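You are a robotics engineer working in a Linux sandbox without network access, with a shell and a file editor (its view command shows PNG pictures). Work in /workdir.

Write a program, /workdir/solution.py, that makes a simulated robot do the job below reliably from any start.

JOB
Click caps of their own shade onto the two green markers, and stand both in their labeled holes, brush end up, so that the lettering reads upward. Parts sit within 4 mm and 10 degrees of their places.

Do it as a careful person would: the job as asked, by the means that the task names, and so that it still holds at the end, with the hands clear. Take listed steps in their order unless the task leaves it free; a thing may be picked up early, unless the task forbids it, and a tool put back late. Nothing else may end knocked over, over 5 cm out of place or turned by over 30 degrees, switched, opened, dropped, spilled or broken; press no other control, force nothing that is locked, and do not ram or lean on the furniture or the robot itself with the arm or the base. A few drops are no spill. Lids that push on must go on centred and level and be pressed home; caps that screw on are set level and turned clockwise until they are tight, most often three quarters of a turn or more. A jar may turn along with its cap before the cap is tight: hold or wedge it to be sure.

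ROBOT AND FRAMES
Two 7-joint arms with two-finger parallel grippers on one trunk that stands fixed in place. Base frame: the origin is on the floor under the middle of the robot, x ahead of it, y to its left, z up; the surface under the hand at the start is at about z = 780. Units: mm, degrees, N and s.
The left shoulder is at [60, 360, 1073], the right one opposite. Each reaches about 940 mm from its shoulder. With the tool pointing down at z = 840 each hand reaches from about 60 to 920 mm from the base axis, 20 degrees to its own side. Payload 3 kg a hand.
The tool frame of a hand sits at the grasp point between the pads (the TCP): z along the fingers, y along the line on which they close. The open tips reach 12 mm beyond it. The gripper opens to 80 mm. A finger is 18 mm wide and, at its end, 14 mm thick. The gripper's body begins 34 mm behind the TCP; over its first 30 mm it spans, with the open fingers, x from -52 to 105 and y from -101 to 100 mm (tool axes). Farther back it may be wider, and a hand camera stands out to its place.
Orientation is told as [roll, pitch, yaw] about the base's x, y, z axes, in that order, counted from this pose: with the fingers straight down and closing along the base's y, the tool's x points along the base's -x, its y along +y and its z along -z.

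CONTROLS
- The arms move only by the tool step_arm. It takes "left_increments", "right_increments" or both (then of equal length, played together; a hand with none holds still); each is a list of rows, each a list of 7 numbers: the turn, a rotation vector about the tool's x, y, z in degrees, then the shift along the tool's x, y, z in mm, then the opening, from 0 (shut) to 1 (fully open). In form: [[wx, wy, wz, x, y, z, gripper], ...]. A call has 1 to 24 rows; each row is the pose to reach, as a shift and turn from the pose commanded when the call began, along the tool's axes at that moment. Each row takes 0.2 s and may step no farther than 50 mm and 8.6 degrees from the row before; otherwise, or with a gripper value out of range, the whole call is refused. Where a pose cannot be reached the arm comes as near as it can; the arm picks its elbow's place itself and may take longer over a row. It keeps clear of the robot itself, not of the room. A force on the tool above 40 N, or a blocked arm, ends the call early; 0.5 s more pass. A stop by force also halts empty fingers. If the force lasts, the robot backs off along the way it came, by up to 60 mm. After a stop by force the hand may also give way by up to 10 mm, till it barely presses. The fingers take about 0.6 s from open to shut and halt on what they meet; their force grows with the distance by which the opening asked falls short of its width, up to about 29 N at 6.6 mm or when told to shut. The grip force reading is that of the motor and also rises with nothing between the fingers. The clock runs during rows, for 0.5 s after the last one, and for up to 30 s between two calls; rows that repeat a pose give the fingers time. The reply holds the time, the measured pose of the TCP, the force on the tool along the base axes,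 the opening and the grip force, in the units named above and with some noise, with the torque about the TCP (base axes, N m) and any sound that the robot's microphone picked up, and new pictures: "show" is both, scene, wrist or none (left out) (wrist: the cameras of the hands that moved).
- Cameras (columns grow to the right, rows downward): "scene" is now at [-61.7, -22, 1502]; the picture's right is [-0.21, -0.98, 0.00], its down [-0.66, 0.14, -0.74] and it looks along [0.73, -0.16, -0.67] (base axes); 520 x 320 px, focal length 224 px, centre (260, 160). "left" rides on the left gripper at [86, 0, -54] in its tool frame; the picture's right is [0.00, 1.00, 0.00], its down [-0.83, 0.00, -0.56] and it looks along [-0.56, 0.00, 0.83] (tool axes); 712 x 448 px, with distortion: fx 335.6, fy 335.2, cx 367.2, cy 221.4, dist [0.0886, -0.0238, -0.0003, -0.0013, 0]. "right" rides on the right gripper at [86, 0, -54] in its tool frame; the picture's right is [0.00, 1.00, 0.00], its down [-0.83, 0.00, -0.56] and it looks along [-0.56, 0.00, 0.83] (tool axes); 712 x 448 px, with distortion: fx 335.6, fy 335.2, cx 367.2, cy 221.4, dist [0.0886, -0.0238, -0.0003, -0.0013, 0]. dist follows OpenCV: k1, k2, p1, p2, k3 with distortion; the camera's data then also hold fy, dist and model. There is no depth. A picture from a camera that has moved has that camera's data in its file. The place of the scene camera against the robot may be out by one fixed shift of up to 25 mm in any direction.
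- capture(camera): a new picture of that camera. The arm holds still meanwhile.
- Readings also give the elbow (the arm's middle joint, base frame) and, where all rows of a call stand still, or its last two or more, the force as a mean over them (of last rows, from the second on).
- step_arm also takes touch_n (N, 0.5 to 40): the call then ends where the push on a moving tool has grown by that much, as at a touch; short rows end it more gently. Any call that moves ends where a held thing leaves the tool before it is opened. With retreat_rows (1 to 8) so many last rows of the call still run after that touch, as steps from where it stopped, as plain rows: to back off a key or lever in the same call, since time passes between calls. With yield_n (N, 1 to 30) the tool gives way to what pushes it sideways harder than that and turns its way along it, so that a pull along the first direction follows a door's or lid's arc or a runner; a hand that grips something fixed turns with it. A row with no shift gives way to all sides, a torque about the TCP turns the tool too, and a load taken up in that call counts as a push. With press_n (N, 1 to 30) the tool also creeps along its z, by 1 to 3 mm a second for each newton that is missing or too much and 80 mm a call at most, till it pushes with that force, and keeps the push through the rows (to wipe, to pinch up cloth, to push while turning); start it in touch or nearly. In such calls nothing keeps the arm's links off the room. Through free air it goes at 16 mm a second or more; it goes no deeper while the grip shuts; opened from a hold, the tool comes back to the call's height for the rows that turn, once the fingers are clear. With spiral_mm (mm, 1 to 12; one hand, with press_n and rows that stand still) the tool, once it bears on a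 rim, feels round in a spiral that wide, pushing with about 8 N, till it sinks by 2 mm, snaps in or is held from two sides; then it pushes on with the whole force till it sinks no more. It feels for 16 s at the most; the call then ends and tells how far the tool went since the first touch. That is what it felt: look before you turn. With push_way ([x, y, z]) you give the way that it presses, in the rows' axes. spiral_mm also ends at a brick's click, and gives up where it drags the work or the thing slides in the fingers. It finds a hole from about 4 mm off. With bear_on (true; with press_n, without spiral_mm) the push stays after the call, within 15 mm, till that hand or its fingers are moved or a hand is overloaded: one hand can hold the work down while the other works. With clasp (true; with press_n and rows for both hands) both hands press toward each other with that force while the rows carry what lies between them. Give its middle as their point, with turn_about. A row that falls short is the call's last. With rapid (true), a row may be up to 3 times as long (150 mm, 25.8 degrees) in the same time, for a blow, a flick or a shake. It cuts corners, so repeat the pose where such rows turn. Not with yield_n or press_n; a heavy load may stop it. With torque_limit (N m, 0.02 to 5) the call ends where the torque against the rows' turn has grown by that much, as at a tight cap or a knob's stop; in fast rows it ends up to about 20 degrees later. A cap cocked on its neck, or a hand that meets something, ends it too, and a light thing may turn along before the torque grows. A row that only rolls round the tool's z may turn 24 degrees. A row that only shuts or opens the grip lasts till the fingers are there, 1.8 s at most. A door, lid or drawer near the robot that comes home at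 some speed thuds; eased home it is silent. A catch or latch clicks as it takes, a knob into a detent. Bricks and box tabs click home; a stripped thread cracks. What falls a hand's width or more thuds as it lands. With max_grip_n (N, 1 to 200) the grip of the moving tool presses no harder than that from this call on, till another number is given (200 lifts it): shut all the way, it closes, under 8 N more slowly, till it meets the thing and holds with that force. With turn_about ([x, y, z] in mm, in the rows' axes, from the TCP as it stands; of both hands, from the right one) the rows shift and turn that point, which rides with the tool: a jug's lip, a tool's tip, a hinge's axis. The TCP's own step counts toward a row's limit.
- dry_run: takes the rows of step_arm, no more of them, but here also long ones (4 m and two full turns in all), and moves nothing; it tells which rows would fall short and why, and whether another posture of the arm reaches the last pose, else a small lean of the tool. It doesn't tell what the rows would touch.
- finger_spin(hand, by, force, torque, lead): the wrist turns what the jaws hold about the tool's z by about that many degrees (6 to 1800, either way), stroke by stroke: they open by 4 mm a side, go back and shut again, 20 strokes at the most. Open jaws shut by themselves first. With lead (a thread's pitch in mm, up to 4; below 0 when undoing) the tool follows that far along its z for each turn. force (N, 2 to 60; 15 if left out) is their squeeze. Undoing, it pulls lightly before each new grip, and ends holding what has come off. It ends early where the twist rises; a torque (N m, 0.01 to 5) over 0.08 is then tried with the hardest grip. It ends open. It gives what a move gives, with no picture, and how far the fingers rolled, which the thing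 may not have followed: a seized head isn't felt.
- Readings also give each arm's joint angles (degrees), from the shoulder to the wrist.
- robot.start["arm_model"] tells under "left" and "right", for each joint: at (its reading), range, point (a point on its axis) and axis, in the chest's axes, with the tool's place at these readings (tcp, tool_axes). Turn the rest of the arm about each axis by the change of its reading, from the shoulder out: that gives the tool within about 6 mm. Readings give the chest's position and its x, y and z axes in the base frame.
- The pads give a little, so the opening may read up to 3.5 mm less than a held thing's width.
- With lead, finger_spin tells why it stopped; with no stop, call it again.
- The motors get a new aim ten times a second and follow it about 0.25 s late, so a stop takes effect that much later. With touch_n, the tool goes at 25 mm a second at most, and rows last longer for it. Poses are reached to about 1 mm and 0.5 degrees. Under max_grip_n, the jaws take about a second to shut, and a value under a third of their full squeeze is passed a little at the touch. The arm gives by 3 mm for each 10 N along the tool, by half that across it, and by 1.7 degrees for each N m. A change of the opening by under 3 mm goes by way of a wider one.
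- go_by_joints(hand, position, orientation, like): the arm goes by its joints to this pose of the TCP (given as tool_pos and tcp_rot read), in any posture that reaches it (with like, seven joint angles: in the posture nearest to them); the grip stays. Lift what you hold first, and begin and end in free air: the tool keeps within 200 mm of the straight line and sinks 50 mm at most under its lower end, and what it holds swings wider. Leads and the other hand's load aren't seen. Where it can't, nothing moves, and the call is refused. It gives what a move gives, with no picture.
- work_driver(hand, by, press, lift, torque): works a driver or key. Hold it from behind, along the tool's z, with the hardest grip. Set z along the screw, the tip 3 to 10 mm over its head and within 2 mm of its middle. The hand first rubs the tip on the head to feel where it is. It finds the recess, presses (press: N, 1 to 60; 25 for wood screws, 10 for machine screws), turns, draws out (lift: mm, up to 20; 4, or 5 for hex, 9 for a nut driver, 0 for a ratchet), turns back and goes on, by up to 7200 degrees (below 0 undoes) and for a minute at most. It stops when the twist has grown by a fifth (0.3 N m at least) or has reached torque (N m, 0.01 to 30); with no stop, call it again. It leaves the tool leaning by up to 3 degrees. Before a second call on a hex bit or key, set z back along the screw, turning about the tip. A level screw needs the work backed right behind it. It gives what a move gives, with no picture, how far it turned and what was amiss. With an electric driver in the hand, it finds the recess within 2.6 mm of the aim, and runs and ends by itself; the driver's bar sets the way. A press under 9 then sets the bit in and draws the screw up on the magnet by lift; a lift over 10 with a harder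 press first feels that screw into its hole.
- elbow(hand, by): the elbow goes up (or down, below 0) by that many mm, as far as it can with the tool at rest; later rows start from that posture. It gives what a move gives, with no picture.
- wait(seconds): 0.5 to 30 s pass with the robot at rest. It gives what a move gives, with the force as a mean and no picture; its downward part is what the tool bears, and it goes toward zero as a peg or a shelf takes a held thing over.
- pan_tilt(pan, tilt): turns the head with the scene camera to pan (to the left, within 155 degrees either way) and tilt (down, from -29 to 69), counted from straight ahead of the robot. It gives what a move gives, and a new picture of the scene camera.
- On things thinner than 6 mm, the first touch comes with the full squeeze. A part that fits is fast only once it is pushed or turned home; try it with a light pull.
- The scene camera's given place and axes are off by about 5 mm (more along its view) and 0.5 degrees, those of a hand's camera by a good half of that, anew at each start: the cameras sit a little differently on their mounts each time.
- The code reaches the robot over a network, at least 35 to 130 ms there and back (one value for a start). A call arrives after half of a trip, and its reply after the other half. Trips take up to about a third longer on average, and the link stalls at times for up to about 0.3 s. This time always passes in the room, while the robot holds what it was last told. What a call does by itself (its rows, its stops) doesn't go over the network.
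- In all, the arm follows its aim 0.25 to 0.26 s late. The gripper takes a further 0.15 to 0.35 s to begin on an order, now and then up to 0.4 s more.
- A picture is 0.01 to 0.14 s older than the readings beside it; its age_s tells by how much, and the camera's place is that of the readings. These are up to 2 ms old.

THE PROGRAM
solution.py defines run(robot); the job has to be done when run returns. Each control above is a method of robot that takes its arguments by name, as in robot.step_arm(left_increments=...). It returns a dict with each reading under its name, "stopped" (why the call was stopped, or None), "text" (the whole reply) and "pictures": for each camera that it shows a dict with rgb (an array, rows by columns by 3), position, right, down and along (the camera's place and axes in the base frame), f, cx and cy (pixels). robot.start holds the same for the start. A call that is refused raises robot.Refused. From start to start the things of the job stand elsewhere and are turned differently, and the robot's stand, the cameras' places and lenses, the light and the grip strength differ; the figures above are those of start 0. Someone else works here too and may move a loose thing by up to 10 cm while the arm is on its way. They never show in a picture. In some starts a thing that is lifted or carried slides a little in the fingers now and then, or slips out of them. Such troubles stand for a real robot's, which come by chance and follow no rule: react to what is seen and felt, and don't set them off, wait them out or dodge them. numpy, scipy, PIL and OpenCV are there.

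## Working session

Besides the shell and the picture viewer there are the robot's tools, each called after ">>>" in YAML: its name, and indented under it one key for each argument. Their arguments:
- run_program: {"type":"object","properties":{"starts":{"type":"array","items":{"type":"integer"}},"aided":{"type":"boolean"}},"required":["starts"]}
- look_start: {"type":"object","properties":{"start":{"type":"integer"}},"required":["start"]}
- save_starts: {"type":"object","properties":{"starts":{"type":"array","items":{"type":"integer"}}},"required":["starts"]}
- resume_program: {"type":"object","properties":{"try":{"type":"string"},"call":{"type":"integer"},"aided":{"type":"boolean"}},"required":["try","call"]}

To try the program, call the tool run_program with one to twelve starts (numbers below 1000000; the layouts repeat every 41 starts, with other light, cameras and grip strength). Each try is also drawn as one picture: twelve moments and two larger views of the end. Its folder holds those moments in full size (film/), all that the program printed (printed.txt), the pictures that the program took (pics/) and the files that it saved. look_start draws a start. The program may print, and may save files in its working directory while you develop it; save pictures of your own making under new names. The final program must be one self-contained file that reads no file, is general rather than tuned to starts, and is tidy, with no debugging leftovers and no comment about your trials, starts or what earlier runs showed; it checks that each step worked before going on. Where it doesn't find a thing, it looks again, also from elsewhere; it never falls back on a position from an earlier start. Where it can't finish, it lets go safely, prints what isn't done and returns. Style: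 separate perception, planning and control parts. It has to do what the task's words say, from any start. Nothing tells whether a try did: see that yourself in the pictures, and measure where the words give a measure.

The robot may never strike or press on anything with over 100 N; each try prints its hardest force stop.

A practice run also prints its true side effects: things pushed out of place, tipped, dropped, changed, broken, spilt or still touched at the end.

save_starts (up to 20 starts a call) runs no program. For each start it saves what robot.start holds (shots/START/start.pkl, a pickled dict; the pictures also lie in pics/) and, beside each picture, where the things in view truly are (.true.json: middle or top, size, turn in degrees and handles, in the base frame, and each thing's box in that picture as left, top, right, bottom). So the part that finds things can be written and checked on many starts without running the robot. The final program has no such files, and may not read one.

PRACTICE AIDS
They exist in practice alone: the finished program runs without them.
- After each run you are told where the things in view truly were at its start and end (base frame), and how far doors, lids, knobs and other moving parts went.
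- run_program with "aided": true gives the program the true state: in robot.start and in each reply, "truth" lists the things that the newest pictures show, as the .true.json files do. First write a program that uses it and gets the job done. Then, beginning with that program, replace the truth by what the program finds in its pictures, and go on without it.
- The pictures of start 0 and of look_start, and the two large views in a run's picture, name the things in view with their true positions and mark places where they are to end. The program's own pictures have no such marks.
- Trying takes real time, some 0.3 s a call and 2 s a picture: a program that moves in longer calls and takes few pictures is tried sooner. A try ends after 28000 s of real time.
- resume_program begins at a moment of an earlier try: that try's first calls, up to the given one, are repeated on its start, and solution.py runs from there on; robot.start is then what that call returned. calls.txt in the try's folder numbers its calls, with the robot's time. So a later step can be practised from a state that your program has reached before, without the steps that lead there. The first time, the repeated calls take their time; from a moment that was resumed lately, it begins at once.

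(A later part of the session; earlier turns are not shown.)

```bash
                  + 10 * ramp(elbow[:, 2], TABLE_Z + 450, TABLE_Z + 200) + 10 * ramp(self.side * elbow[:, 1], 250, 100)
                  + 5 * ramp(wrist[:, 2], TABLE_Z + 160, TABLE_Z + 80))
        possible = (miss < 1.5) & (wrist[:, 2] > TABLE_Z + 80) & (elbow[:, 2] > TABLE_Z + 200)
        return joints, np.where(possible, strain, np.inf)

    def follow(self, paths, now):
        """For each path of tool poses, the best posture to begin it in and what it costs from the posture now."""
        seeds = np.vstack([now, self.SEEDS])
        goals = np.repeat(np.array(paths), len(seeds), axis=0)
        first, strain = self.solve(goals[:, 0], np.tile(seeds, (len(paths), 1)), 30)
        joints, live = first.copy(), np.isfinite(strain)
        for k in range(1, goals.shape[1]):
            if live.any():
                joints[live], more = self.solve(goals[live, k], joints[live], 10)
                strain[live] = np.maximum(strain[live], more)
                live = np.isfinite(strain)
        cost = (strain + np.abs(first - now).sum(1) / 150).reshape(len(paths), -1)
        best = cost.argmin(1) + len(seeds) * np.arange(len(paths))
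        return first[best], cost.min(1)


@lru_cache(None)
def hand_solid(opening):
    """Fingers, body, camera and wrist in the tool frame."""
    fingers = [((-half, min(a, b), z0), (half, max(a, b), z1)) for s in (-1, 1)
               for half, z0, z1, a, b in ((9, -6, 12, s * opening / 2, s * (opening / 2 + 15)),
                                          (11, -34, -6, s * (opening / 2 + 7), s * (opening / 2 + 27)))]
    return Solid(fingers + [((-33, -101, -100), (33, 101, -34)), ((-52, -35, -100), (-33, 35, -34)),
                            ((33, -18, -80), (105, 18, -34)), ((-52, -52, -250), (52, 52, -100))])
E
cat > src/c2_plan.py <<'E'

# ---------------------------------------------------------------- planning: paths for the hands

SAFE_Z = TABLE_Z + 130  # a hand that travels stays above this
FINGERTIPS = np.array([[x, y, 12] for x in (-9, 9) for y in (-1, 1)], float)
HOVER = 75.0
STANDING_GRIP = 30.0, 20.0  # from the marker's middle toward the brush end; the tool's lean that way
READY = NIB_END + 10 - BARREL_HALF  # a cap this far from its seat is clear of the nib
STAGE = 110.0  # how far before its hole a marker is held up to be measured


class Setback(Exception):
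    """A step did not work out; the job goes on from what is then seen."""


@dataclass
class Plan:
    """A path of tool poses, the posture to begin it in, and what else was chosen with it."""
    hand: str
    path: list
    joints: np.ndarray
    cost: float
    choice: object = None


def seat(end, away=0.0):
    """The pose of a cap on one end of a marker, in the marker's frame."""
    return shift(end * (BARREL_HALF + CAP_HALF + away)) @ turn(z=90 + 90 * end)


def slanted(slant, azimuth):
    """The direction that is slant degrees from straight down, toward an azimuth."""
    return (turn(z=azimuth) @ turn(y=-slant))[:3, :3] @ -UP


def heading(vector):
    return np.degrees(np.arctan2(vector[1], vector[0]))


class Planner:
    """Chooses poses and routes that the arms reach and that keep clear of what is known."""

    def __init__(self, start, body, world):
        self.arms = {hand: Arm(start, hand) for hand in HANDS}
        self.body, self.world = body, world

    def points(self, hand, opening=None):
        """Points on a hand and its load, in the tool frame."""
        points = hand_solid(round(self.body.width(hand) if opening is None else opening)).points
        load = self.body.load[hand]
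        return points if load is None else np.vstack([points, carry(load.grip, solid_of(load).points)])

    def clearance(self, points, but=()):
        """The least distance from points to the resting parts."""
        return min([np.inf] + [solid_of(part).distance(part.pose, points)
                               for part in self.world.resting if part not in but])

    def raised(self, hand, T, opening=None):
        lowest = carry(T, self.points(hand, opening))[:, 2].min()
        return shift(z=max(SAFE_Z - lowest, 0)) @ T

    def best(self, hand, options):
        """The cheapest of the options (cost, path, choice) that the arm can follow, or None."""
        if not options:
            return None
        joints, costs = self.arms[hand].follow([path for _, path, _ in options], self.body.joints(hand))
        costs += [cost for cost, _, _ in options]
        k = costs.argmin()
        return Plan(hand, options[k][1], joints[k], costs[k], options[k][2]) if np.isfinite(costs[k]) else None

    def route(self, hand, goal):
        """Postures to go through, by the joints, to a goal posture."""
        arm, now = self.arms[hand], self.body.joints(hand)
        ends = np.array([now, goal])
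        high, strain = arm.solve(shift(z=100) @ arm.forward(ends)[0], ends, 15)
        first, last = ([q] if np.isfinite(s) else [] for q, s in zip(high, strain))
        hub = [self.rest(hand, height=320).joints]
        for stops in ([], first, last, first + last, hub, first + hub + last):
            stops = [now, *stops, goal]
            if self.is_clear(hand, stops):
                return stops[1:]
        raise Setback(f"no clear route for the {hand} hand")

    def is_clear(self, hand, stops):
        postures = np.vstack([np.linspace(a, b, 3 + int(np.abs(a - b).max() / 8)) for a, b in zip(stops, stops[1:])])
        tools, _, joints = self.arms[hand].forward(postures)
        other, points = OTHER[hand], self.points(hand)
        load = self.body.load[other]
        solids = [(hand_solid(round(self.body.width(other))), self.body.tool(other))]
        solids += [] if load is None else [(solid_of(load), load.pose)]
        margins = []
        for T, wrist in zip(tools, joints[:, 4]):
            at = carry(T, points)
            margins.append([at[:, 2].min() - SAFE_Z + 15, wrist[2] - SAFE_Z - 50, self.clearance(at) - 30,
                            min(solid.distance(where, at) for solid, where in solids) - 40])
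        margins = np.array(margins)
        return np.all(margins > np.minimum(margins[[0, -1]].min(0), 0) - 5)

    def rest(self, hand, height=220.0):
        """Where a hand waits: over the table, on its own side."""
        x = self.body.tool(hand)[0, 3] if self.world.front is None else self.world.front[0] + 50
        T = pose((x, SIDE[hand] * 420, TABLE_Z + height), TOOL_DOWN)
        return self.best(hand, [(0, [T], None)])

    def viewpoint(self, hand, target, distance, slant, azimuth, rolls=range(0, 360, 30), but=()):
        """A pose from which the hand's camera looks at a target, about in the wished direction."""
        options, points = [], self.points(hand)
        wish = frame((0, 0, 0), turn(z=azimuth - 90)[:3, 0], slanted(slant, azimuth))
        for (a, b), roll in itertools.product(((0, 0), (15, 0), (-15, 0), (0, 15), (0, -15)), rolls):
            camera = shift(*target) @ wish @ turn(a, b) @ turn(z=roll) @ shift(z=-distance) @ turn(x=-6)
            T = camera @ inverse(self.body.mount[hand])
            at = carry(T, points)
            if at[:, 2].min() > TABLE_Z + 50 and self.clearance(at, but) > 20:
                options.append((3 * (a != b) + 3 * (1 + T[2, 2]), [self.raised(hand, T), T], None))
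        return self.best(hand, options)

    def grasp(self, hand, part, to_stand=False, shunned=()):
        """A way to pick up a resting part; the choice is how far the fingers open."""
        options = []
        for (cost, T), opening in itertools.product(self.grips(part, to_stand), (32, 24, 18)):
            if not part.upright:
                tips = carry(T, FINGERTIPS * [1, opening / 2 + 14, 1])
                T = shift(z=part.position[2] - BARREL_RADIUS + 1 - tips[:, 2].min()) @ T
            at = carry(T, hand_solid(opening).points)
            room = min(self.clearance(at, [part]), self.clearance(at + 25 * UP, [part]))
            cost += (32 - opening) / 5 + 20 * ramp(room, 8, 0) ** 2
            cost += 15 * sum(gap(T, bad)[0] < 8 and opening >= wide for bad, wide in shunned)
            if room > -1 and at[:, 2].min() > TABLE_Z - 3:
                above = shift(z=HOVER) @ T
                options.append((cost, [self.raised(hand, above, opening), above, T], opening))
        return self.best(hand, options)

    @staticmethod
    def grips(part, to_stand):
        """Tool poses that put the pads on two flat sides of a part, each with what speaks against it."""
        if part.upright:
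            for roll, tilt in itertools.product((0, 90, 180, 270), (0, 12, -12)):
                side = (part.pose @ turn(x=roll))[:3, 1] * [1, 1, 0]
                yield abs(tilt) / 3, frame(part.position + (CAP_HALF - 8) * UP, side, -UP) @ turn(y=tilt)
            return
        axis = unit(part.pose[:3, 0] * [1, 1, 0])
        if to_stand:
            offset, tilt = STANDING_GRIP
            ways = [(0, -1, offset, tilt, 0), (3, -1, offset - 8, tilt, 0), (3, -1, offset, tilt + 7, 0)]
        else:
            offsets = (0, -4, 4) if part.kind == "cap" else (0, -12, 12)
            ways = [(4 * (way < 0 and part.kind == "cap") + 2 * (offset != 0) + abs(tilt) / 6 + abs(lean),
                     way, offset, tilt, lean)
                    for way in (1, -1) for offset in offsets for tilt in (0, -12, 12, 22, 32)
                    for lean in ((0, -9, 9) if offset == 0 else (0,))]
        for cost, way, offset, tilt, lean in ways:
            yield cost, frame(part.position + offset * axis, way * axis, -UP) @ turn(x=lean) @ turn(y=tilt) @ shift(z=-6)

    def meeting(self, holder, end):
        """Paths on which one hand holds a marker still and the other shows it its cap and puts that on.

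        The choice of the second plan is the cap's pose on the marker.
        """
        capper = OTHER[holder]
        marker, cap = self.body.load[holder], self.body.load[capper]
        solid, points = hand_solid(14), hand_solid(26).points
        marker_points = carry(marker.grip, solid_of(marker).points)
        options = []
        for roll in (0, 90, 180, 270):
            seated = seat(end) @ turn(x=roll)
            home, ready = (marker.grip @ seated @ shift(-away) @ inverse(cap.grip) for away in (0, READY))
            shows = [ready @ shift(y=y, z=-25) for y in (-45, 45)]
            path = [shows[0] @ shift(z=-50), *shows, ready, home, home @ shift(z=-60)]
            room = min(solid.distance(np.eye(4), carry(T, points)) for T in path)
            if room < 10 or min(solid.distance(T, marker_points) for T in shows) < 8:
                continue
            for middle, x, z in self.meeting_frames():
                T = frame(middle, x, z) @ inverse(marker.grip @ seated)
                tools = {holder: T, capper: T @ home}
                looks = (T @ home @ self.body.mount[capper])[2, 2]
                if all(SIDE[hand] * tool[1, 2] < 0.3 and tool[2, 2] < 0.4 for hand, tool in tools.items()):
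                    lift = max(self.raised(hand, tool)[2, 3] - tool[2, 3] for hand, tool in tools.items())
                    T = shift(z=lift) @ T
                    cost = 10 * ramp(room, 30, 10) + 8 * ramp(looks, -0.5, 0.3) + lift / 30
                    options.append((cost, [T], [T @ step for step in path], seated))
        if not options:
            return None
        held, held_cost = self.arms[holder].follow([option[1] for option in options], self.body.joints(holder))
        moved, moved_cost = self.arms[capper].follow([option[2] for option in options], self.body.joints(capper))
        costs = held_cost + moved_cost + [option[0] for option in options]
        k = costs.argmin()
        if np.isfinite(costs[k]):
            return (Plan(holder, options[k][1], held[k], costs[k]),
                    Plan(capper, options[k][2], moved[k], costs[k], options[k][3]))

    def meeting_frames(self):
        """Places over the table, and directions of a cap's x and z, at which the hands may meet."""
        middle = np.array([max(self.world.front[0] + 30, 450), 0, TABLE_Z + 180])
        for pitch, roll in itertools.product(range(0, 360, 45), range(0, 360, 30)):
            R = (turn(y=pitch) @ turn(x=roll))[:3, :3]
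            yield middle, R[:, 0], R[:, 2]

    def laying(self, hand, clutter, stander):
        """A path that lays the hand's load on bare table, where the standing hand can take it up again."""
        part, (points, foreign) = self.body.load[hand], clutter
        flat = max((turn(x=roll) for roll in (0, 90, 180, 270)), key=lambda R: -(part.grip @ R)[2, 2])
        own = self.points(hand, 26)
        options = []
        for x, y, angle in itertools.product((30, -5, -40), range(-200, 1, 40), (0, 90, 180, 270)):
            middle = self.world.front + [x, y, CAP_RADIUS]
            lying = shift(*middle) @ turn(z=angle)
            under = np.all(np.abs(carry(inverse(lying), points)[:, :2]) < (solid_of(part).points[:, 0].max() + 15, 30), 1)
            T = lying @ inverse(part.grip @ flat)
            room = self.clearance(carry(T, own))
            if room > 15:
                cost = 60 * foreign[under].mean() + 10 * ramp(room, 45, 15) + np.hypot(x, y + 90) / 40
                options.append((cost, [self.raised(hand, T), T], Part(part.kind, lying, part.capped)))
        if part.kind == "marker" and options:
            again = [[next(self.grips(lying, True))[1]] for _, _, lying in options]
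            costs = self.arms[stander].follow(again, self.body.joints(stander))[1]
            options = [(cost + min(more, 30), path, lying) for (cost, path, lying), more in zip(options, costs)]
        return self.best(hand, options)

    def standing(self, hand):
        """A path that holds a marker up before its hole, brush end up, lowers it in and draws back.

        The choice is the marker's pose in the hole.
        """
        marker = self.body.load[hand]
        middle = self.world.hole(marker.shade) @ shift(z=CAPPED_HALF - HOLE_DEPTH)
        options = []
        for roll in (0, 90, 180, 270):
            stood = middle @ turn(z=roll) @ turn(y=-90)
            T = stood @ inverse(marker.grip)
            back = -unit(T[:3, 2] * [1, 1, 0])
            above = shift(z=HOLE_DEPTH + 20) @ T
            stage = shift(*STAGE * back) @ above
            path = [self.raised(hand, stage), stage, above, T, shift(*80 * back) @ T]
            room = min(self.clearance(carry(P, hand_solid(22).points)) for P in path)
            if room > 1:
                options.append((10 * ramp(room, 8, 0) + 10 * (1 - back @ self.world.stand.pose[:3, 1]), path, stood))
        return self.best(hand, options)
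E
cat > src/d1_body.py <<'E'

# ---------------------------------------------------------------- control: hands and cameras

FULL_OPENING = 80.0
HELD_WIDTHS = 10.0, 15.0


class Body:
    """The robot's two hands: what they read, see, hold and do."""

    def __init__(self, robot, world):
        self.robot, self.world = robot, world
        self.state = dict(robot.start)
        self.opening = {hand: self.width(hand) for hand in HANDS}
        self.load = dict.fromkeys(HANDS)
        self.mount, self.gain = {}, {}

    def tool(self, hand):
        return tool_pose(self.state[f"{hand}_tool_pos"], self.state[f"{hand}_tcp_rot"])

    def joints(self, hand):
        return np.array(self.state[f"{hand}_joint angles"], float)

    def width(self, hand):
        return min(self.state[f"{hand}_grip_width"], FULL_OPENING)

    def force(self, hand):
        return np.array(self.state[f"{hand}_contact_force"], float)

    def call(self, control, **arguments):
        """Runs a control and follows the loads; a load that has left its fingers is a setback."""
        reply = getattr(self.robot, control)(**arguments)
        self.state.update(reply)
        lost = [hand for hand in HANDS if self.load[hand] and self.width(hand) < HELD_WIDTHS[0]]
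        for hand, part in self.load.items():
            if part:
                part.pose = self.tool(hand) @ part.grip
        for hand in lost:
            self.world.forget(self.unload(hand))
        if lost:
            raise Setback(f"something slipped out of the {lost[0]} hand")
        return reply

    def unload(self, hand):
        part, self.load[hand] = self.load[hand], None
        part.grip = None
        return part

    def calibrate(self, hand):
        """Finds where the hand's camera truly sits, from a picture of the open fingers."""
        picture = self.robot.start["pictures"].get(hand)
        for _ in range(3):
            if picture is not None and self.width(hand) > 70:
                self.mount[hand], self.gain[hand], share = calibrate(picture, self.tool(hand),
                                                                     self.state[f"{hand}_grip_width"])
                if share > 0.6:
                    break
            self.move(hand, self.tool(hand) @ turn(z=20))
            self.open(hand, FULL_OPENING)
            picture = self.call("capture", camera=hand)["pictures"][hand]
        return self.view(hand, picture)

    def view(self, hand, picture):
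        view = View(picture, self.tool(hand) @ self.mount[hand], self.gain[hand])
        return view.without([piece for h in HANDS for piece in finger_corners(self.tool(h), self.width(h))])

    def look(self, hand, but=None):
        """A new view from a hand's camera, in which fingers and loads (but the one named) don't count."""
        view = self.view(hand, self.call("capture", camera=hand)["pictures"][hand])
        return view.without([piece for part in self.load.values() if part and part is not but for piece in part.pieces])

    def rows(self, hand, rows, **options):
        grip = self.opening[hand] / FULL_OPENING
        return self.call("step_arm", **{f"{hand}_increments": [[*map(float, row), grip] for row in rows]}, **options)

    def open(self, hand, opening):
        self.opening[hand] = opening
        self.rows(hand, np.zeros((3, 6)))

    def slide(self, hand, goal, step=30.0, **options):
        """Moves straight toward a pose, step mm a row; returns whether something stopped the hand."""
        while True:
            D = inverse(self.tool(hand)) @ goal
            way = np.r_[rotation_vector(D[:3, :3]), D[:3, 3]]
            count = int(max(np.linalg.norm(way[:3]) / 7, np.linalg.norm(way[3:]) / step)) + 1
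            shares = np.minimum(np.arange(1, count + 2) / count, 1)[:24]
            if self.rows(hand, shares[:, None] * way, **options)["stopped"]:
                return True
            if shares[-1] == 1:
                return False

    def move(self, hand, goal, within=4.0):
        """Moves through free air to a pose, and makes sure of it."""
        for _ in range(4):
            distance, angle = gap(self.tool(hand), goal)
            if distance < within and angle < 0.7 * within:
                return
            if self.slide(hand, goal):
                raise Setback(f"the {hand} hand was stopped: {self.state['stopped']}")
        if max(gap(self.tool(hand), goal)) > within + 1.5:
            raise Setback(f"the {hand} hand fell short")

    def swing(self, hand, T, joints):
        """Goes by the joints to a pose."""
        try:
            reply = self.call("go_by_joints", hand=hand, position=T[:3, 3].tolist(),
                              orientation=tool_angles(T).tolist(), like=joints.tolist())
        except self.robot.Refused:
            return False
        if reply["stopped"]:
            raise Setback(f"the {hand} arm was stopped: {reply['stopped']}")
        return True
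E
cat > src/d2_job.py <<'E'

# ---------------------------------------------------------------- control: the job

MAX_SETBACKS = 25
SURVEY = [(620, 150), (620, -200), (800, 100), (780, -200), (450, 100), (450, -200),
          (640, 380), (640, -420), (700, 0), (540, 0), (820, 300), (350, 300), (350, -400)]
SURE = 0.5  # evidence enough for which way round a part lies


class Job:
    """Takes one step at a time, each chosen from the state of the table and the hands."""

    def __init__(self, robot):
        self.world = World()
        self.body = Body(robot, self.world)
        self.plan = Planner(robot.start, self.body, self.world)
        self.shunned = []  # grasps that met something or caught nothing
        self.misses = 0  # tries in a row at clicking a cap on
        self.surveys = 0

    # ---- the course of the job

    def run(self):
        for view in [self.body.calibrate(hand) for hand in HANDS]:
            self.world.absorb(view)
        for _ in range(MAX_SETBACKS):
            try:
                while self.undone():
                    self.survey()
                    self.step()
                break
            except Setback as setback:
                print("Setback:", setback)
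        self.finish()

    def undone(self):
        return [shade for shade in SHADES if not any(marker.stood for marker in self.world.of("marker", shade))]

    @property
    def stander(self):
        return "left" if self.world.stand.position[1] > 0 else "right"

    def holder(self, part):
        return next((hand for hand in HANDS if self.body.load[hand] is part), None)

    def step(self):
        markers = [marker for marker in self.world.of("marker") if not marker.stood]
        marker = min(markers, key=lambda m: (not m.open_ends, m.grip is None, len(m.open_ends), self.nearness(m)))
        for hand, load in self.body.load.items():
            needed = load is marker or load and load.kind == "cap" and marker.open_ends and load.shade == marker.shade
            if load and not needed:
                return self.lay_down(hand)
        if marker.open_ends:
            return self.work_on_caps(marker)
        hand = self.holder(marker)
        if hand is None:
            self.inspect_stand(self.stander)
            self.pick(self.stander, marker, to_stand=True)
        elif hand == self.stander and marker.grip[0, 0] < 0 and marker.grip[0, 3] > 12:
            self.stand_up(hand)
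        else:
            self.lay_down(hand)

    def nearness(self, marker):
        """The hole far from the watching hand is filled first, so that it has a free view of both."""
        return -SIDE[self.stander] * self.world.hole(marker.shade)[1, 3]

    def work_on_caps(self, marker):
        """Gets the marker into one hand and a cap of its shade into the other, then joins them."""
        holder = self.holder(marker)
        caps = self.world.of("cap", marker.shade)
        caps = [cap for cap in caps if cap.grip is not None] or caps
        if holder and self.body.load[OTHER[holder]]:
            return self.click(holder)
        choices = [(self.ease(hand, marker) + self.ease(OTHER[hand], cap), hand, k)
                   for hand in HANDS for k, cap in enumerate(caps)]
        cost, hand, k = min(choices)
        if np.isfinite(cost):
            return self.pick(OTHER[hand], caps[k]) if holder else self.pick(hand, marker)
        for hand in HANDS:
            if self.body.load[hand]:
                return self.lay_down(hand)
        self.bring_near(marker)

    def ease(self, hand, part):
        """What it costs to have a part in a hand."""
        if self.holder(part) or self.body.load[hand]:
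            return 0 if self.body.load[hand] is part else np.inf
        plan = self.plan.grasp(hand, part, shunned=self.shunned)
        return plan.cost if plan else np.inf

    def bring_near(self, part):
        """Moves a part to where both hands reach it."""
        hand = min(HANDS, key=lambda h: self.ease(h, part))
        self.pick(hand, part)
        self.lay_down(hand)

    def finish(self):
        """Lets go of whatever is still held, takes the hands away and tells what isn't done."""
        for hand in HANDS:
            for action in (self.lay_down, self.lay_down, self.rest):
                try:
                    if self.body.load[hand] or action == self.rest:
                        action(hand)
                except Setback as setback:
                    print("Setback:", setback)
        for shade in self.undone():
            print(f"Not done: the {shade} green marker does not stand capped in its hole.")

    # ---- getting about

    def travel(self, plan):
        """Takes a hand up, and over to the first pose of a plan."""
        hand, arm = plan.hand, self.plan.arms[plan.hand]
        if max(gap(self.body.tool(hand), plan.path[0])) < 5:
            return
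        self.body.move(hand, self.plan.raised(hand, self.body.tool(hand)), within=8)
        for stop in self.plan.route(hand, plan.joints):
            now = self.body.joints(hand)
            for joints in np.linspace(now, stop, 2 + int(np.abs(stop - now).max() / 130))[1:]:
                T = arm.forward(joints[None])[0][0]
                if not self.body.swing(hand, T, joints):
                    self.body.move(hand, T, within=8)

    def rest(self, hand):
        self.travel(self.plan.rest(hand))

    def look_at(self, hand, target, distance, slant, azimuth, **options):
        """A view of a target, or None if the hand can't get there. The other hand makes way."""
        plan = self.plan.viewpoint(hand, target, distance, slant, azimuth, **options)
        if plan:
            self.rest(OTHER[hand])
            self.travel(plan)
            self.body.move(hand, plan.path[1], within=8)
            return self.body.look(hand)

    # ---- looking

    def survey(self):
        """Looks over the table, first where things went missing, until all that is needed is found."""
        if not self.world.missing():
            return
        self.surveys += 1
        for spot in [hint[:2] for hint in self.world.hints[:-3:-1]] + SURVEY:
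            free = [hand for hand in HANDS if not self.body.load[hand]]
            for hand in sorted(HANDS, key=lambda h: -SIDE[h] * spot[1] - 250 * (h in free)):
                slant = 15 if self.surveys % 2 else 28
                view = self.look_at(hand, (*spot, TABLE_Z), 270, slant, 60 * (self.surveys % 3 - 1),
                                    rolls=(150, 180, 210))
                if view:
                    self.world.absorb(view)
                    break
            if not self.world.missing():
                self.world.hints.clear()
                return
        raise Setback("can't find " + ", ".join(self.world.missing()))

    def inspect(self, hand, part):
        """Looks closely at a resting part till its pose and which way round it lies are sure."""
        across = heading(part.position) if part.upright else heading(part.pose[:3, 1])
        across += 180 * (np.cos(np.radians(across - heading(part.position - [0, 360 * SIDE[hand], 0]))) < 0)
        distance = 150 if part.kind == "cap" else 180
        seen, first = False, 40 if part.upright else 18
        for slant, turned in ((first, 0), (25, 180), (45, 0), (35, 90), (35, -90), (50, 180)):
            view = self.look_at(hand, part.position, distance, slant, across + turned)
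            if view and part in self.world.absorb(view):
                seen = True
                part.lean += (read_grooves if part.kind == "cap" else read_lettering)(part, view)
                if part.lean < 0:
                    part.flip()
                if part.lean > SURE:
                    return
            if part not in self.world.parts:
                raise Setback(f"the {part.kind} is no longer where it was")
        self.world.forget(part)
        raise Setback(f"can't {'read' if seen else 'see'} the {part.kind}")

    def inspect_stand(self, hand):
        stand = self.world.stand
        for slant, azimuth in ((10, 0), (25, 60), (25, -60)):
            view = self.look_at(hand, stand.position, 230, slant, azimuth)
            if view and stand in self.world.absorb(view):
                return
        if stand in self.world.parts:
            self.world.forget(stand)
        raise Setback("the stand is no longer where it was")

    # ---- picking up and laying down

    def pick(self, hand, part, to_stand=False):
        """Picks up a resting part, unless a close look shows that it isn't what was expected."""
        body, expected = self.body, (part.shade, len(part.capped))
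        self.inspect(hand, part)
        if (part.shade, len(part.capped)) != expected:
            raise Setback(f"from near, the {part.kind} looks different")
        plan = self.plan.grasp(hand, part, to_stand, self.shunned)
        if plan is None:
            if not to_stand:
                raise Setback(f"the {hand} hand can't reach the {part.kind}")
            return self.bring_near(part)
        self.travel(plan)
        body.opening[hand] = plan.choice
        body.move(hand, plan.path[1])
        was = part.pose
        fit_resting(part, [body.look(hand)], (5, 3, 2, 1, 0.8), height=1.0)
        if part.score < 0.2 or gap(was, part.pose)[0] > 8:
            part.pose, part.sharpness = was, 0.0
            raise Setback(f"the {part.kind} has moved")
        T = shift(z=was[2, 3] - part.pose[2, 3]) @ part.pose @ inverse(was) @ plan.path[2]
        self.reach_down(hand, T, not part.upright, (T, plan.choice))
        body.open(hand, 0)
        if not HELD_WIDTHS[0] < body.width(hand) < HELD_WIDTHS[1]:
            self.shunned.append((T, plan.choice))
            body.open(hand, plan.choice)
            raise Setback(f"the fingers missed the {part.kind}")
        part.grip, body.load[hand] = squared(inverse(body.tool(hand)) @ part.pose), part
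        body.move(hand, plan.path[1], within=8)

    def reach_down(self, hand, T, feel, grasp):
        """Lowers the open fingers round a part; if they are to feel, to just above what it lies on."""
        body = self.body
        body.move(hand, shift(z=28) @ T, within=0.8)
        if not body.slide(hand, shift(z=4) @ T, 3.0, touch_n=3):
            body.slide(hand, shift(z=-5 if feel else 0) @ T, 0.8, touch_n=3)
        height = body.tool(hand)[2, 3] - T[2, 3]
        if height > 5:
            self.shunned.append(grasp)
            raise Setback("the fingers met something on the way down")
        if body.state["stopped"]:
            body.slide(hand, shift(z=1.5) @ body.tool(hand))

    def lay_down(self, hand):
        """Lays a load on bare table before the stand."""
        body, part = self.body, self.body.load[hand]
        middle = self.world.front + [0, -90, 0]
        view = self.look_at(hand, middle + [0, 110 * SIDE[hand], 0], 300, 15, 0, rolls=(150, 180, 210))
        plan = view and self.plan.laying(hand, clutter_map(view, middle), self.stander)
        if not plan:
            raise Setback("no bare place in reach")
        self.travel(plan)
        T = plan.path[1]
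        body.move(hand, shift(z=30) @ T)
        if not body.slide(hand, shift(z=5) @ T, 3.0, touch_n=3):
            body.slide(hand, shift(z=-8) @ T, 0.8, touch_n=3)
        if not body.state["stopped"] or body.tool(hand)[2, 3] > T[2, 3] + 20:
            raise Setback("the table was not felt where it should be")
        body.slide(hand, shift(z=0.8) @ body.tool(hand))
        body.unload(hand)
        part.pose, part.sharpness = plan.choice.pose, 0.0
        body.open(hand, 26)
        body.move(hand, shift(z=HOVER) @ T, within=8)

    # ---- clicking a cap on

    def click(self, holder):
        body, capper = self.body, OTHER[holder]
        marker, cap = body.load[holder], body.load[capper]
        end = marker.open_ends[0]
        plans = self.plan.meeting(holder, end)
        if plans is None or self.misses >= 3:
            self.misses = 0
            cap.lean = 0.0
            self.lay_down(capper)
            self.lay_down(holder)
            raise Setback("the cap and the marker need a new grip")
        self.misses += 1
        still, moving = plans
        if max(gap(body.tool(holder), still.path[0])) > 5:
            self.rest(capper)
        self.travel(still)
        body.move(holder, still.path[0])
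        self.travel(moving)
        self.measure_loads(capper, moving.path[1:3])
        home = marker.pose @ moving.choice @ inverse(cap.grip)
        axis = (home @ cap.grip)[:3, 0]
        body.move(capper, shift(*-READY * axis) @ home, within=0.6)
        if not self.push_home(capper, home, axis):
            body.move(capper, shift(*-READY * axis) @ home)
            body.move(capper, moving.path[0])
            raise Setback("the cap did not click on")
        self.world.parts.remove(body.unload(capper))
        marker.capped.add(end)
        self.misses = 0
        body.open(capper, 26)
        body.move(capper, body.tool(capper) @ shift(z=-70), within=8)
        self.rest(capper)

    def measure_loads(self, capper, shows):
        """Finds how the marker and the cap sit in the fingers, from both cameras at each of some poses."""
        body = self.body
        views = {hand: [] for hand in HANDS}
        for T in shows:
            body.move(capper, T)
            for camera in HANDS:
                view = body.view(camera, body.call("capture", camera=camera)["pictures"][camera])
                for hand in HANDS:
                    if camera != hand or hand == capper and T is shows[0]:
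                        own = view.without(body.load[OTHER[hand]].pieces)
                        own.camera = inverse(body.tool(hand)) @ view.camera
                        views[hand].append(own)
        for hand, part in body.load.items():
            grip, score = fit_held(part, views[hand])
            if score > 0.25:
                part.grip, part.pose = grip, body.tool(hand) @ grip

    def push_home(self, hand, home, axis):
        """Pushes the cap along its axis; returns whether it has clicked on and holds."""
        body = self.body
        clicked = False
        for depth, step, limit in ((-5, 2.5, 3), (2, 0.5, 8), (8, 0.5, 8)):
            stopped = body.slide(hand, shift(*depth * axis) @ home, step, touch_n=limit)
            clicked |= "snap" in body.state["text"]
            if stopped or clicked:
                break
        return clicked

    # ---- standing a marker in its hole

    def stand_up(self, hand):
        body, watcher, marker = self.body, OTHER[hand], self.body.load[hand]
        plan = self.plan.standing(hand)
        if plan is None:
            self.lay_down(hand)
            raise Setback("the hole is out of reach with this grip")
        self.rest(watcher)
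        self.travel(plan)
        body.move(hand, plan.path[1])
        self.watch(watcher, marker)
        view = body.look(watcher, but=marker)
        view = view.without([piece for part in self.world.parts if part.stood for piece in part.pieces])
        view.camera = inverse(body.tool(hand)) @ view.camera
        grip, score = fit_held(marker, [view])
        if score > 0.25:
            marker.grip = grip
        T = plan.choice @ inverse(marker.grip)
        body.move(hand, shift(z=HOLE_DEPTH + 20) @ T, within=0.6)
        self.check_stand(body.look(watcher), hand, plan.path[1])
        if not body.slide(hand, shift(z=8) @ T, 2.0, touch_n=3):
            body.slide(hand, shift(z=-8) @ T, 0.8, touch_n=3)
        if not body.state["stopped"] or body.tool(hand)[2, 3] > T[2, 3] + 10:
            body.move(hand, shift(z=HOLE_DEPTH + 20) @ T)
            body.move(hand, plan.path[1])
            self.inspect_stand(watcher)
            raise Setback("the marker did not go down its hole")
        body.slide(hand, shift(z=0.8) @ body.tool(hand))
        body.unload(hand)
        marker.stood = True
        body.open(hand, 22)
        body.move(hand, shift(*(plan.path[4] - plan.path[3])[:3, 3]) @ body.tool(hand))
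        if fit_resting(copy.copy(marker), [body.look(watcher)]).score < 0.2:
            self.world.forget(marker)
            raise Setback("the marker does not stand in its hole")

    def watch(self, hand, marker):
        """Brings a camera to where it sees a held marker from the side, and the stand as well."""
        across = self.body.tool(OTHER[hand])[:3, 1]
        target = (marker.position + self.world.hole(marker.shade)[:3, 3]) / 2
        plan = self.plan.viewpoint(hand, target, 290, 58, heading(across * np.sign(across[1]) * -SIDE[hand]))
        if plan is None:
            raise Setback("no place to watch from")
        self.travel(plan)
        self.body.move(hand, plan.path[1], within=8)

    def check_stand(self, view, hand, retreat):
        """Makes sure that the stand is still where it was measured."""
        stand = self.world.stand
        seen = fit_resting(copy.copy(stand), [view], (4, 2, 1, 0.8), height=0.3)
        if seen.score < 0.3 or gap(seen.pose, stand.pose)[0] > 4:
            self.body.move(hand, retreat)
            stand.sharpness = 0.0
            self.inspect_stand(OTHER[hand])
            raise Setback("the stand has moved")


def squared(grip):
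    """A part's pose in the tool frame once the closing pads have centred it and turned it flat."""
    x = grip[:3, 0] * [1, 0, 1]
    sides = [grip[:3, 1], grip[:3, 2], -grip[:3, 1], -grip[:3, 2]]
    k = int(np.argmax([side[1] for side in sides]))
    return frame(grip[:3, 3] * [1, 0, 1], x, np.cross(x, [0, 1, 0])) @ turn(x=-90 * k)


def run(robot):
    Job(robot).run()
E
python3 - <<'E'
s=open('/workdir/src/b3_detect.py').read()
s=s.replace('''def fit_held(part, tool, views):
    """Refines a held part's pose in the fingers, where it can slide and tilt but hardly turn aside."""
    grip = part.grip

    def place(p):
        return tool @ shift(*p[:3]) @ turn(y=p[3]) @ turn(z=p[4]) @ grip
''','''def fit_held(part, views):
    """A held part's pose in the fingers, where it can slide and tilt but hardly turn aside, and its score.

    The views' cameras are placed in the tool frame of the holding hand.
    """
    def place(p):
        return shift(*p[:3]) @ turn(y=p[3]) @ turn(z=p[4]) @ part.grip
''').replace("return inverse(tool) @ place(params), score","return place(params), score")
open('/workdir/src/b3_detect.py','w').write(s)
E
cat > dev/hook.py <<'E'


# ---- dev hooks
import pickle, time, traceback
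_log = open("log.txt", "w"); _n = [0]; _t0 = time.time(); _job = [None]
np.set_printoptions(precision=1, suppress=True, linewidth=200)
def L(*a):
    print(f"[{_job[0].body.state['clock']:.0f}s #{_n[0]}]", *a, file=_log); _log.flush()
def D(p):
    if not isinstance(p, Part): return p if isinstance(p, (str, bool, int, float)) else type(p).__name__
    s = f"<{p.shade} {p.kind} {p.position} h{heading(p.pose[:3,0]):.0f} up{p.pose[2,0]:.2f} c{sorted(p.capped)} s{p.score:.2f} l{p.lean:.2f}"
    if p.grip is not None: s += f" grip{p.grip[:3,3]} a{np.degrees(np.arctan2(p.grip[2,0],p.grip[0,0])):.1f} b{np.degrees(p.grip[1,0]):.1f}"
    return s + ">"
def _wrap(cls, name, after=None):
    f = getattr(cls, name)
    def g(self, *a, **k):
        if after is None: L(name, *[D(x) for x in a])
        try: r = f(self, *a, **k)
        except Setback as e:
            if not getattr(e, "logged", 0): e.logged = 1; L("!! SETBACK in", name, e)
            raise
        if after: after(self, r, *a, **k)
        return r
    setattr(cls, name, g)
for _m in "pick lay_down click stand_up inspect_stand bring_near finish".split(): _wrap(Job, _m)
_wrap(Job, "survey", lambda *a: 0); _wrap(Job, "step", lambda *a: 0)
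_wrap(Job, "inspect", lambda s, r, h, p: L("  inspected", D(p)))
_wrap(Job, "pick", lambda s, r, h, p, **k: L("  picked", D(p), s.body.width(h)))
_wrap(Job, "measure_loads", lambda s, r, *a: L("  measured", *[D(p) for p in s.body.load.values()]))
_wrap(World, "absorb", lambda s, r, v: L("  absorb", v.tag, *[D(p) for p in r], "missing", s.missing()))
_call = Body.call
def call(self, control, **k):
    _n[0] += 1
    try: r = _call(self, control, **k)
    except self.robot.Refused as e:
        _n[0] -= 0; L("   refused", control, e); raise
    finally:
        st = self.state
        extra = [l for l in st["text"].split("\n") if not l.startswith(("clock", "left_", "right_", "chest", "head ", "pictures", "stopped"))]
        h = k.get("hand") or k.get("camera") or ("left" if "left_increments" in k else "right")
        if st["stopped"] or extra or "touch_n" in k: L("    ", control, h, st[h + "_tool_pos"], "F", st[h + "_contact_force"], "w", st[h + "_grip_width"], st["stopped"], extra)
    if control == "go_by_joints":
        d = np.abs(self.joints(h) - k["like"]).max()
        if d > 20: L("     posture differs", h, self.joints(h), np.array(k["like"]))
    return r
Body.call = call
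_view = Body.view
def view(self, hand, picture):
    v = _view(self, hand, picture)
    import inspect as _i
    who = [f.function for f in _i.stack()[1:5] if f.function not in ("g", "look", "look_at", "<listcomp>")][0]
    v.tag = f"v{_n[0]:03d}_{hand}_{who}"
    pic = {k: x for k, x in picture.items() if k != "rgb"}; pic["png"] = cv2.imencode(".png", np.asarray(picture["rgb"], np.uint8))[1]
    pickle.dump(dict(pic=pic, camera=v.camera, gain=self.gain[hand], tools={h: self.tool(h) for h in HANDS}, widths={h: self.width(h) for h in HANDS},
                     truth=self.state.get("truth"), parts=[dict(vars(p), holder=_job[0].holder(p)) for p in self.world.parts]), open(v.tag + ".pkl", "wb"))
    return v
Body.view = view
_fh = fit_held
def fit_held(part, views):
    g, s = _fh(part, views); q = copy.copy(part); q.grip = g; q.score = s; L("   fit_held", D(part), "->", D(q)); return g, s
def run(robot):
    _job[0] = Job(robot)
    try: _job[0].run()
    except Exception: L(traceback.format_exc()); raise
    finally: L("END real", round(time.time() - _t0), "cpu", round(time.process_time()), "undone", _job[0].undone())
E
cat > mk.sh <<'E'
#!/bin/bash
cd /workdir; cat src/*.py > solution.py; for f in "$@"; do cat dev/$f.py >> solution.py; done; python3 -m py_compile solution.py && wc -l solution.py
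E
chmod +x mk.sh; ./mk.sh hook
```

```text
1610 solution.py
```

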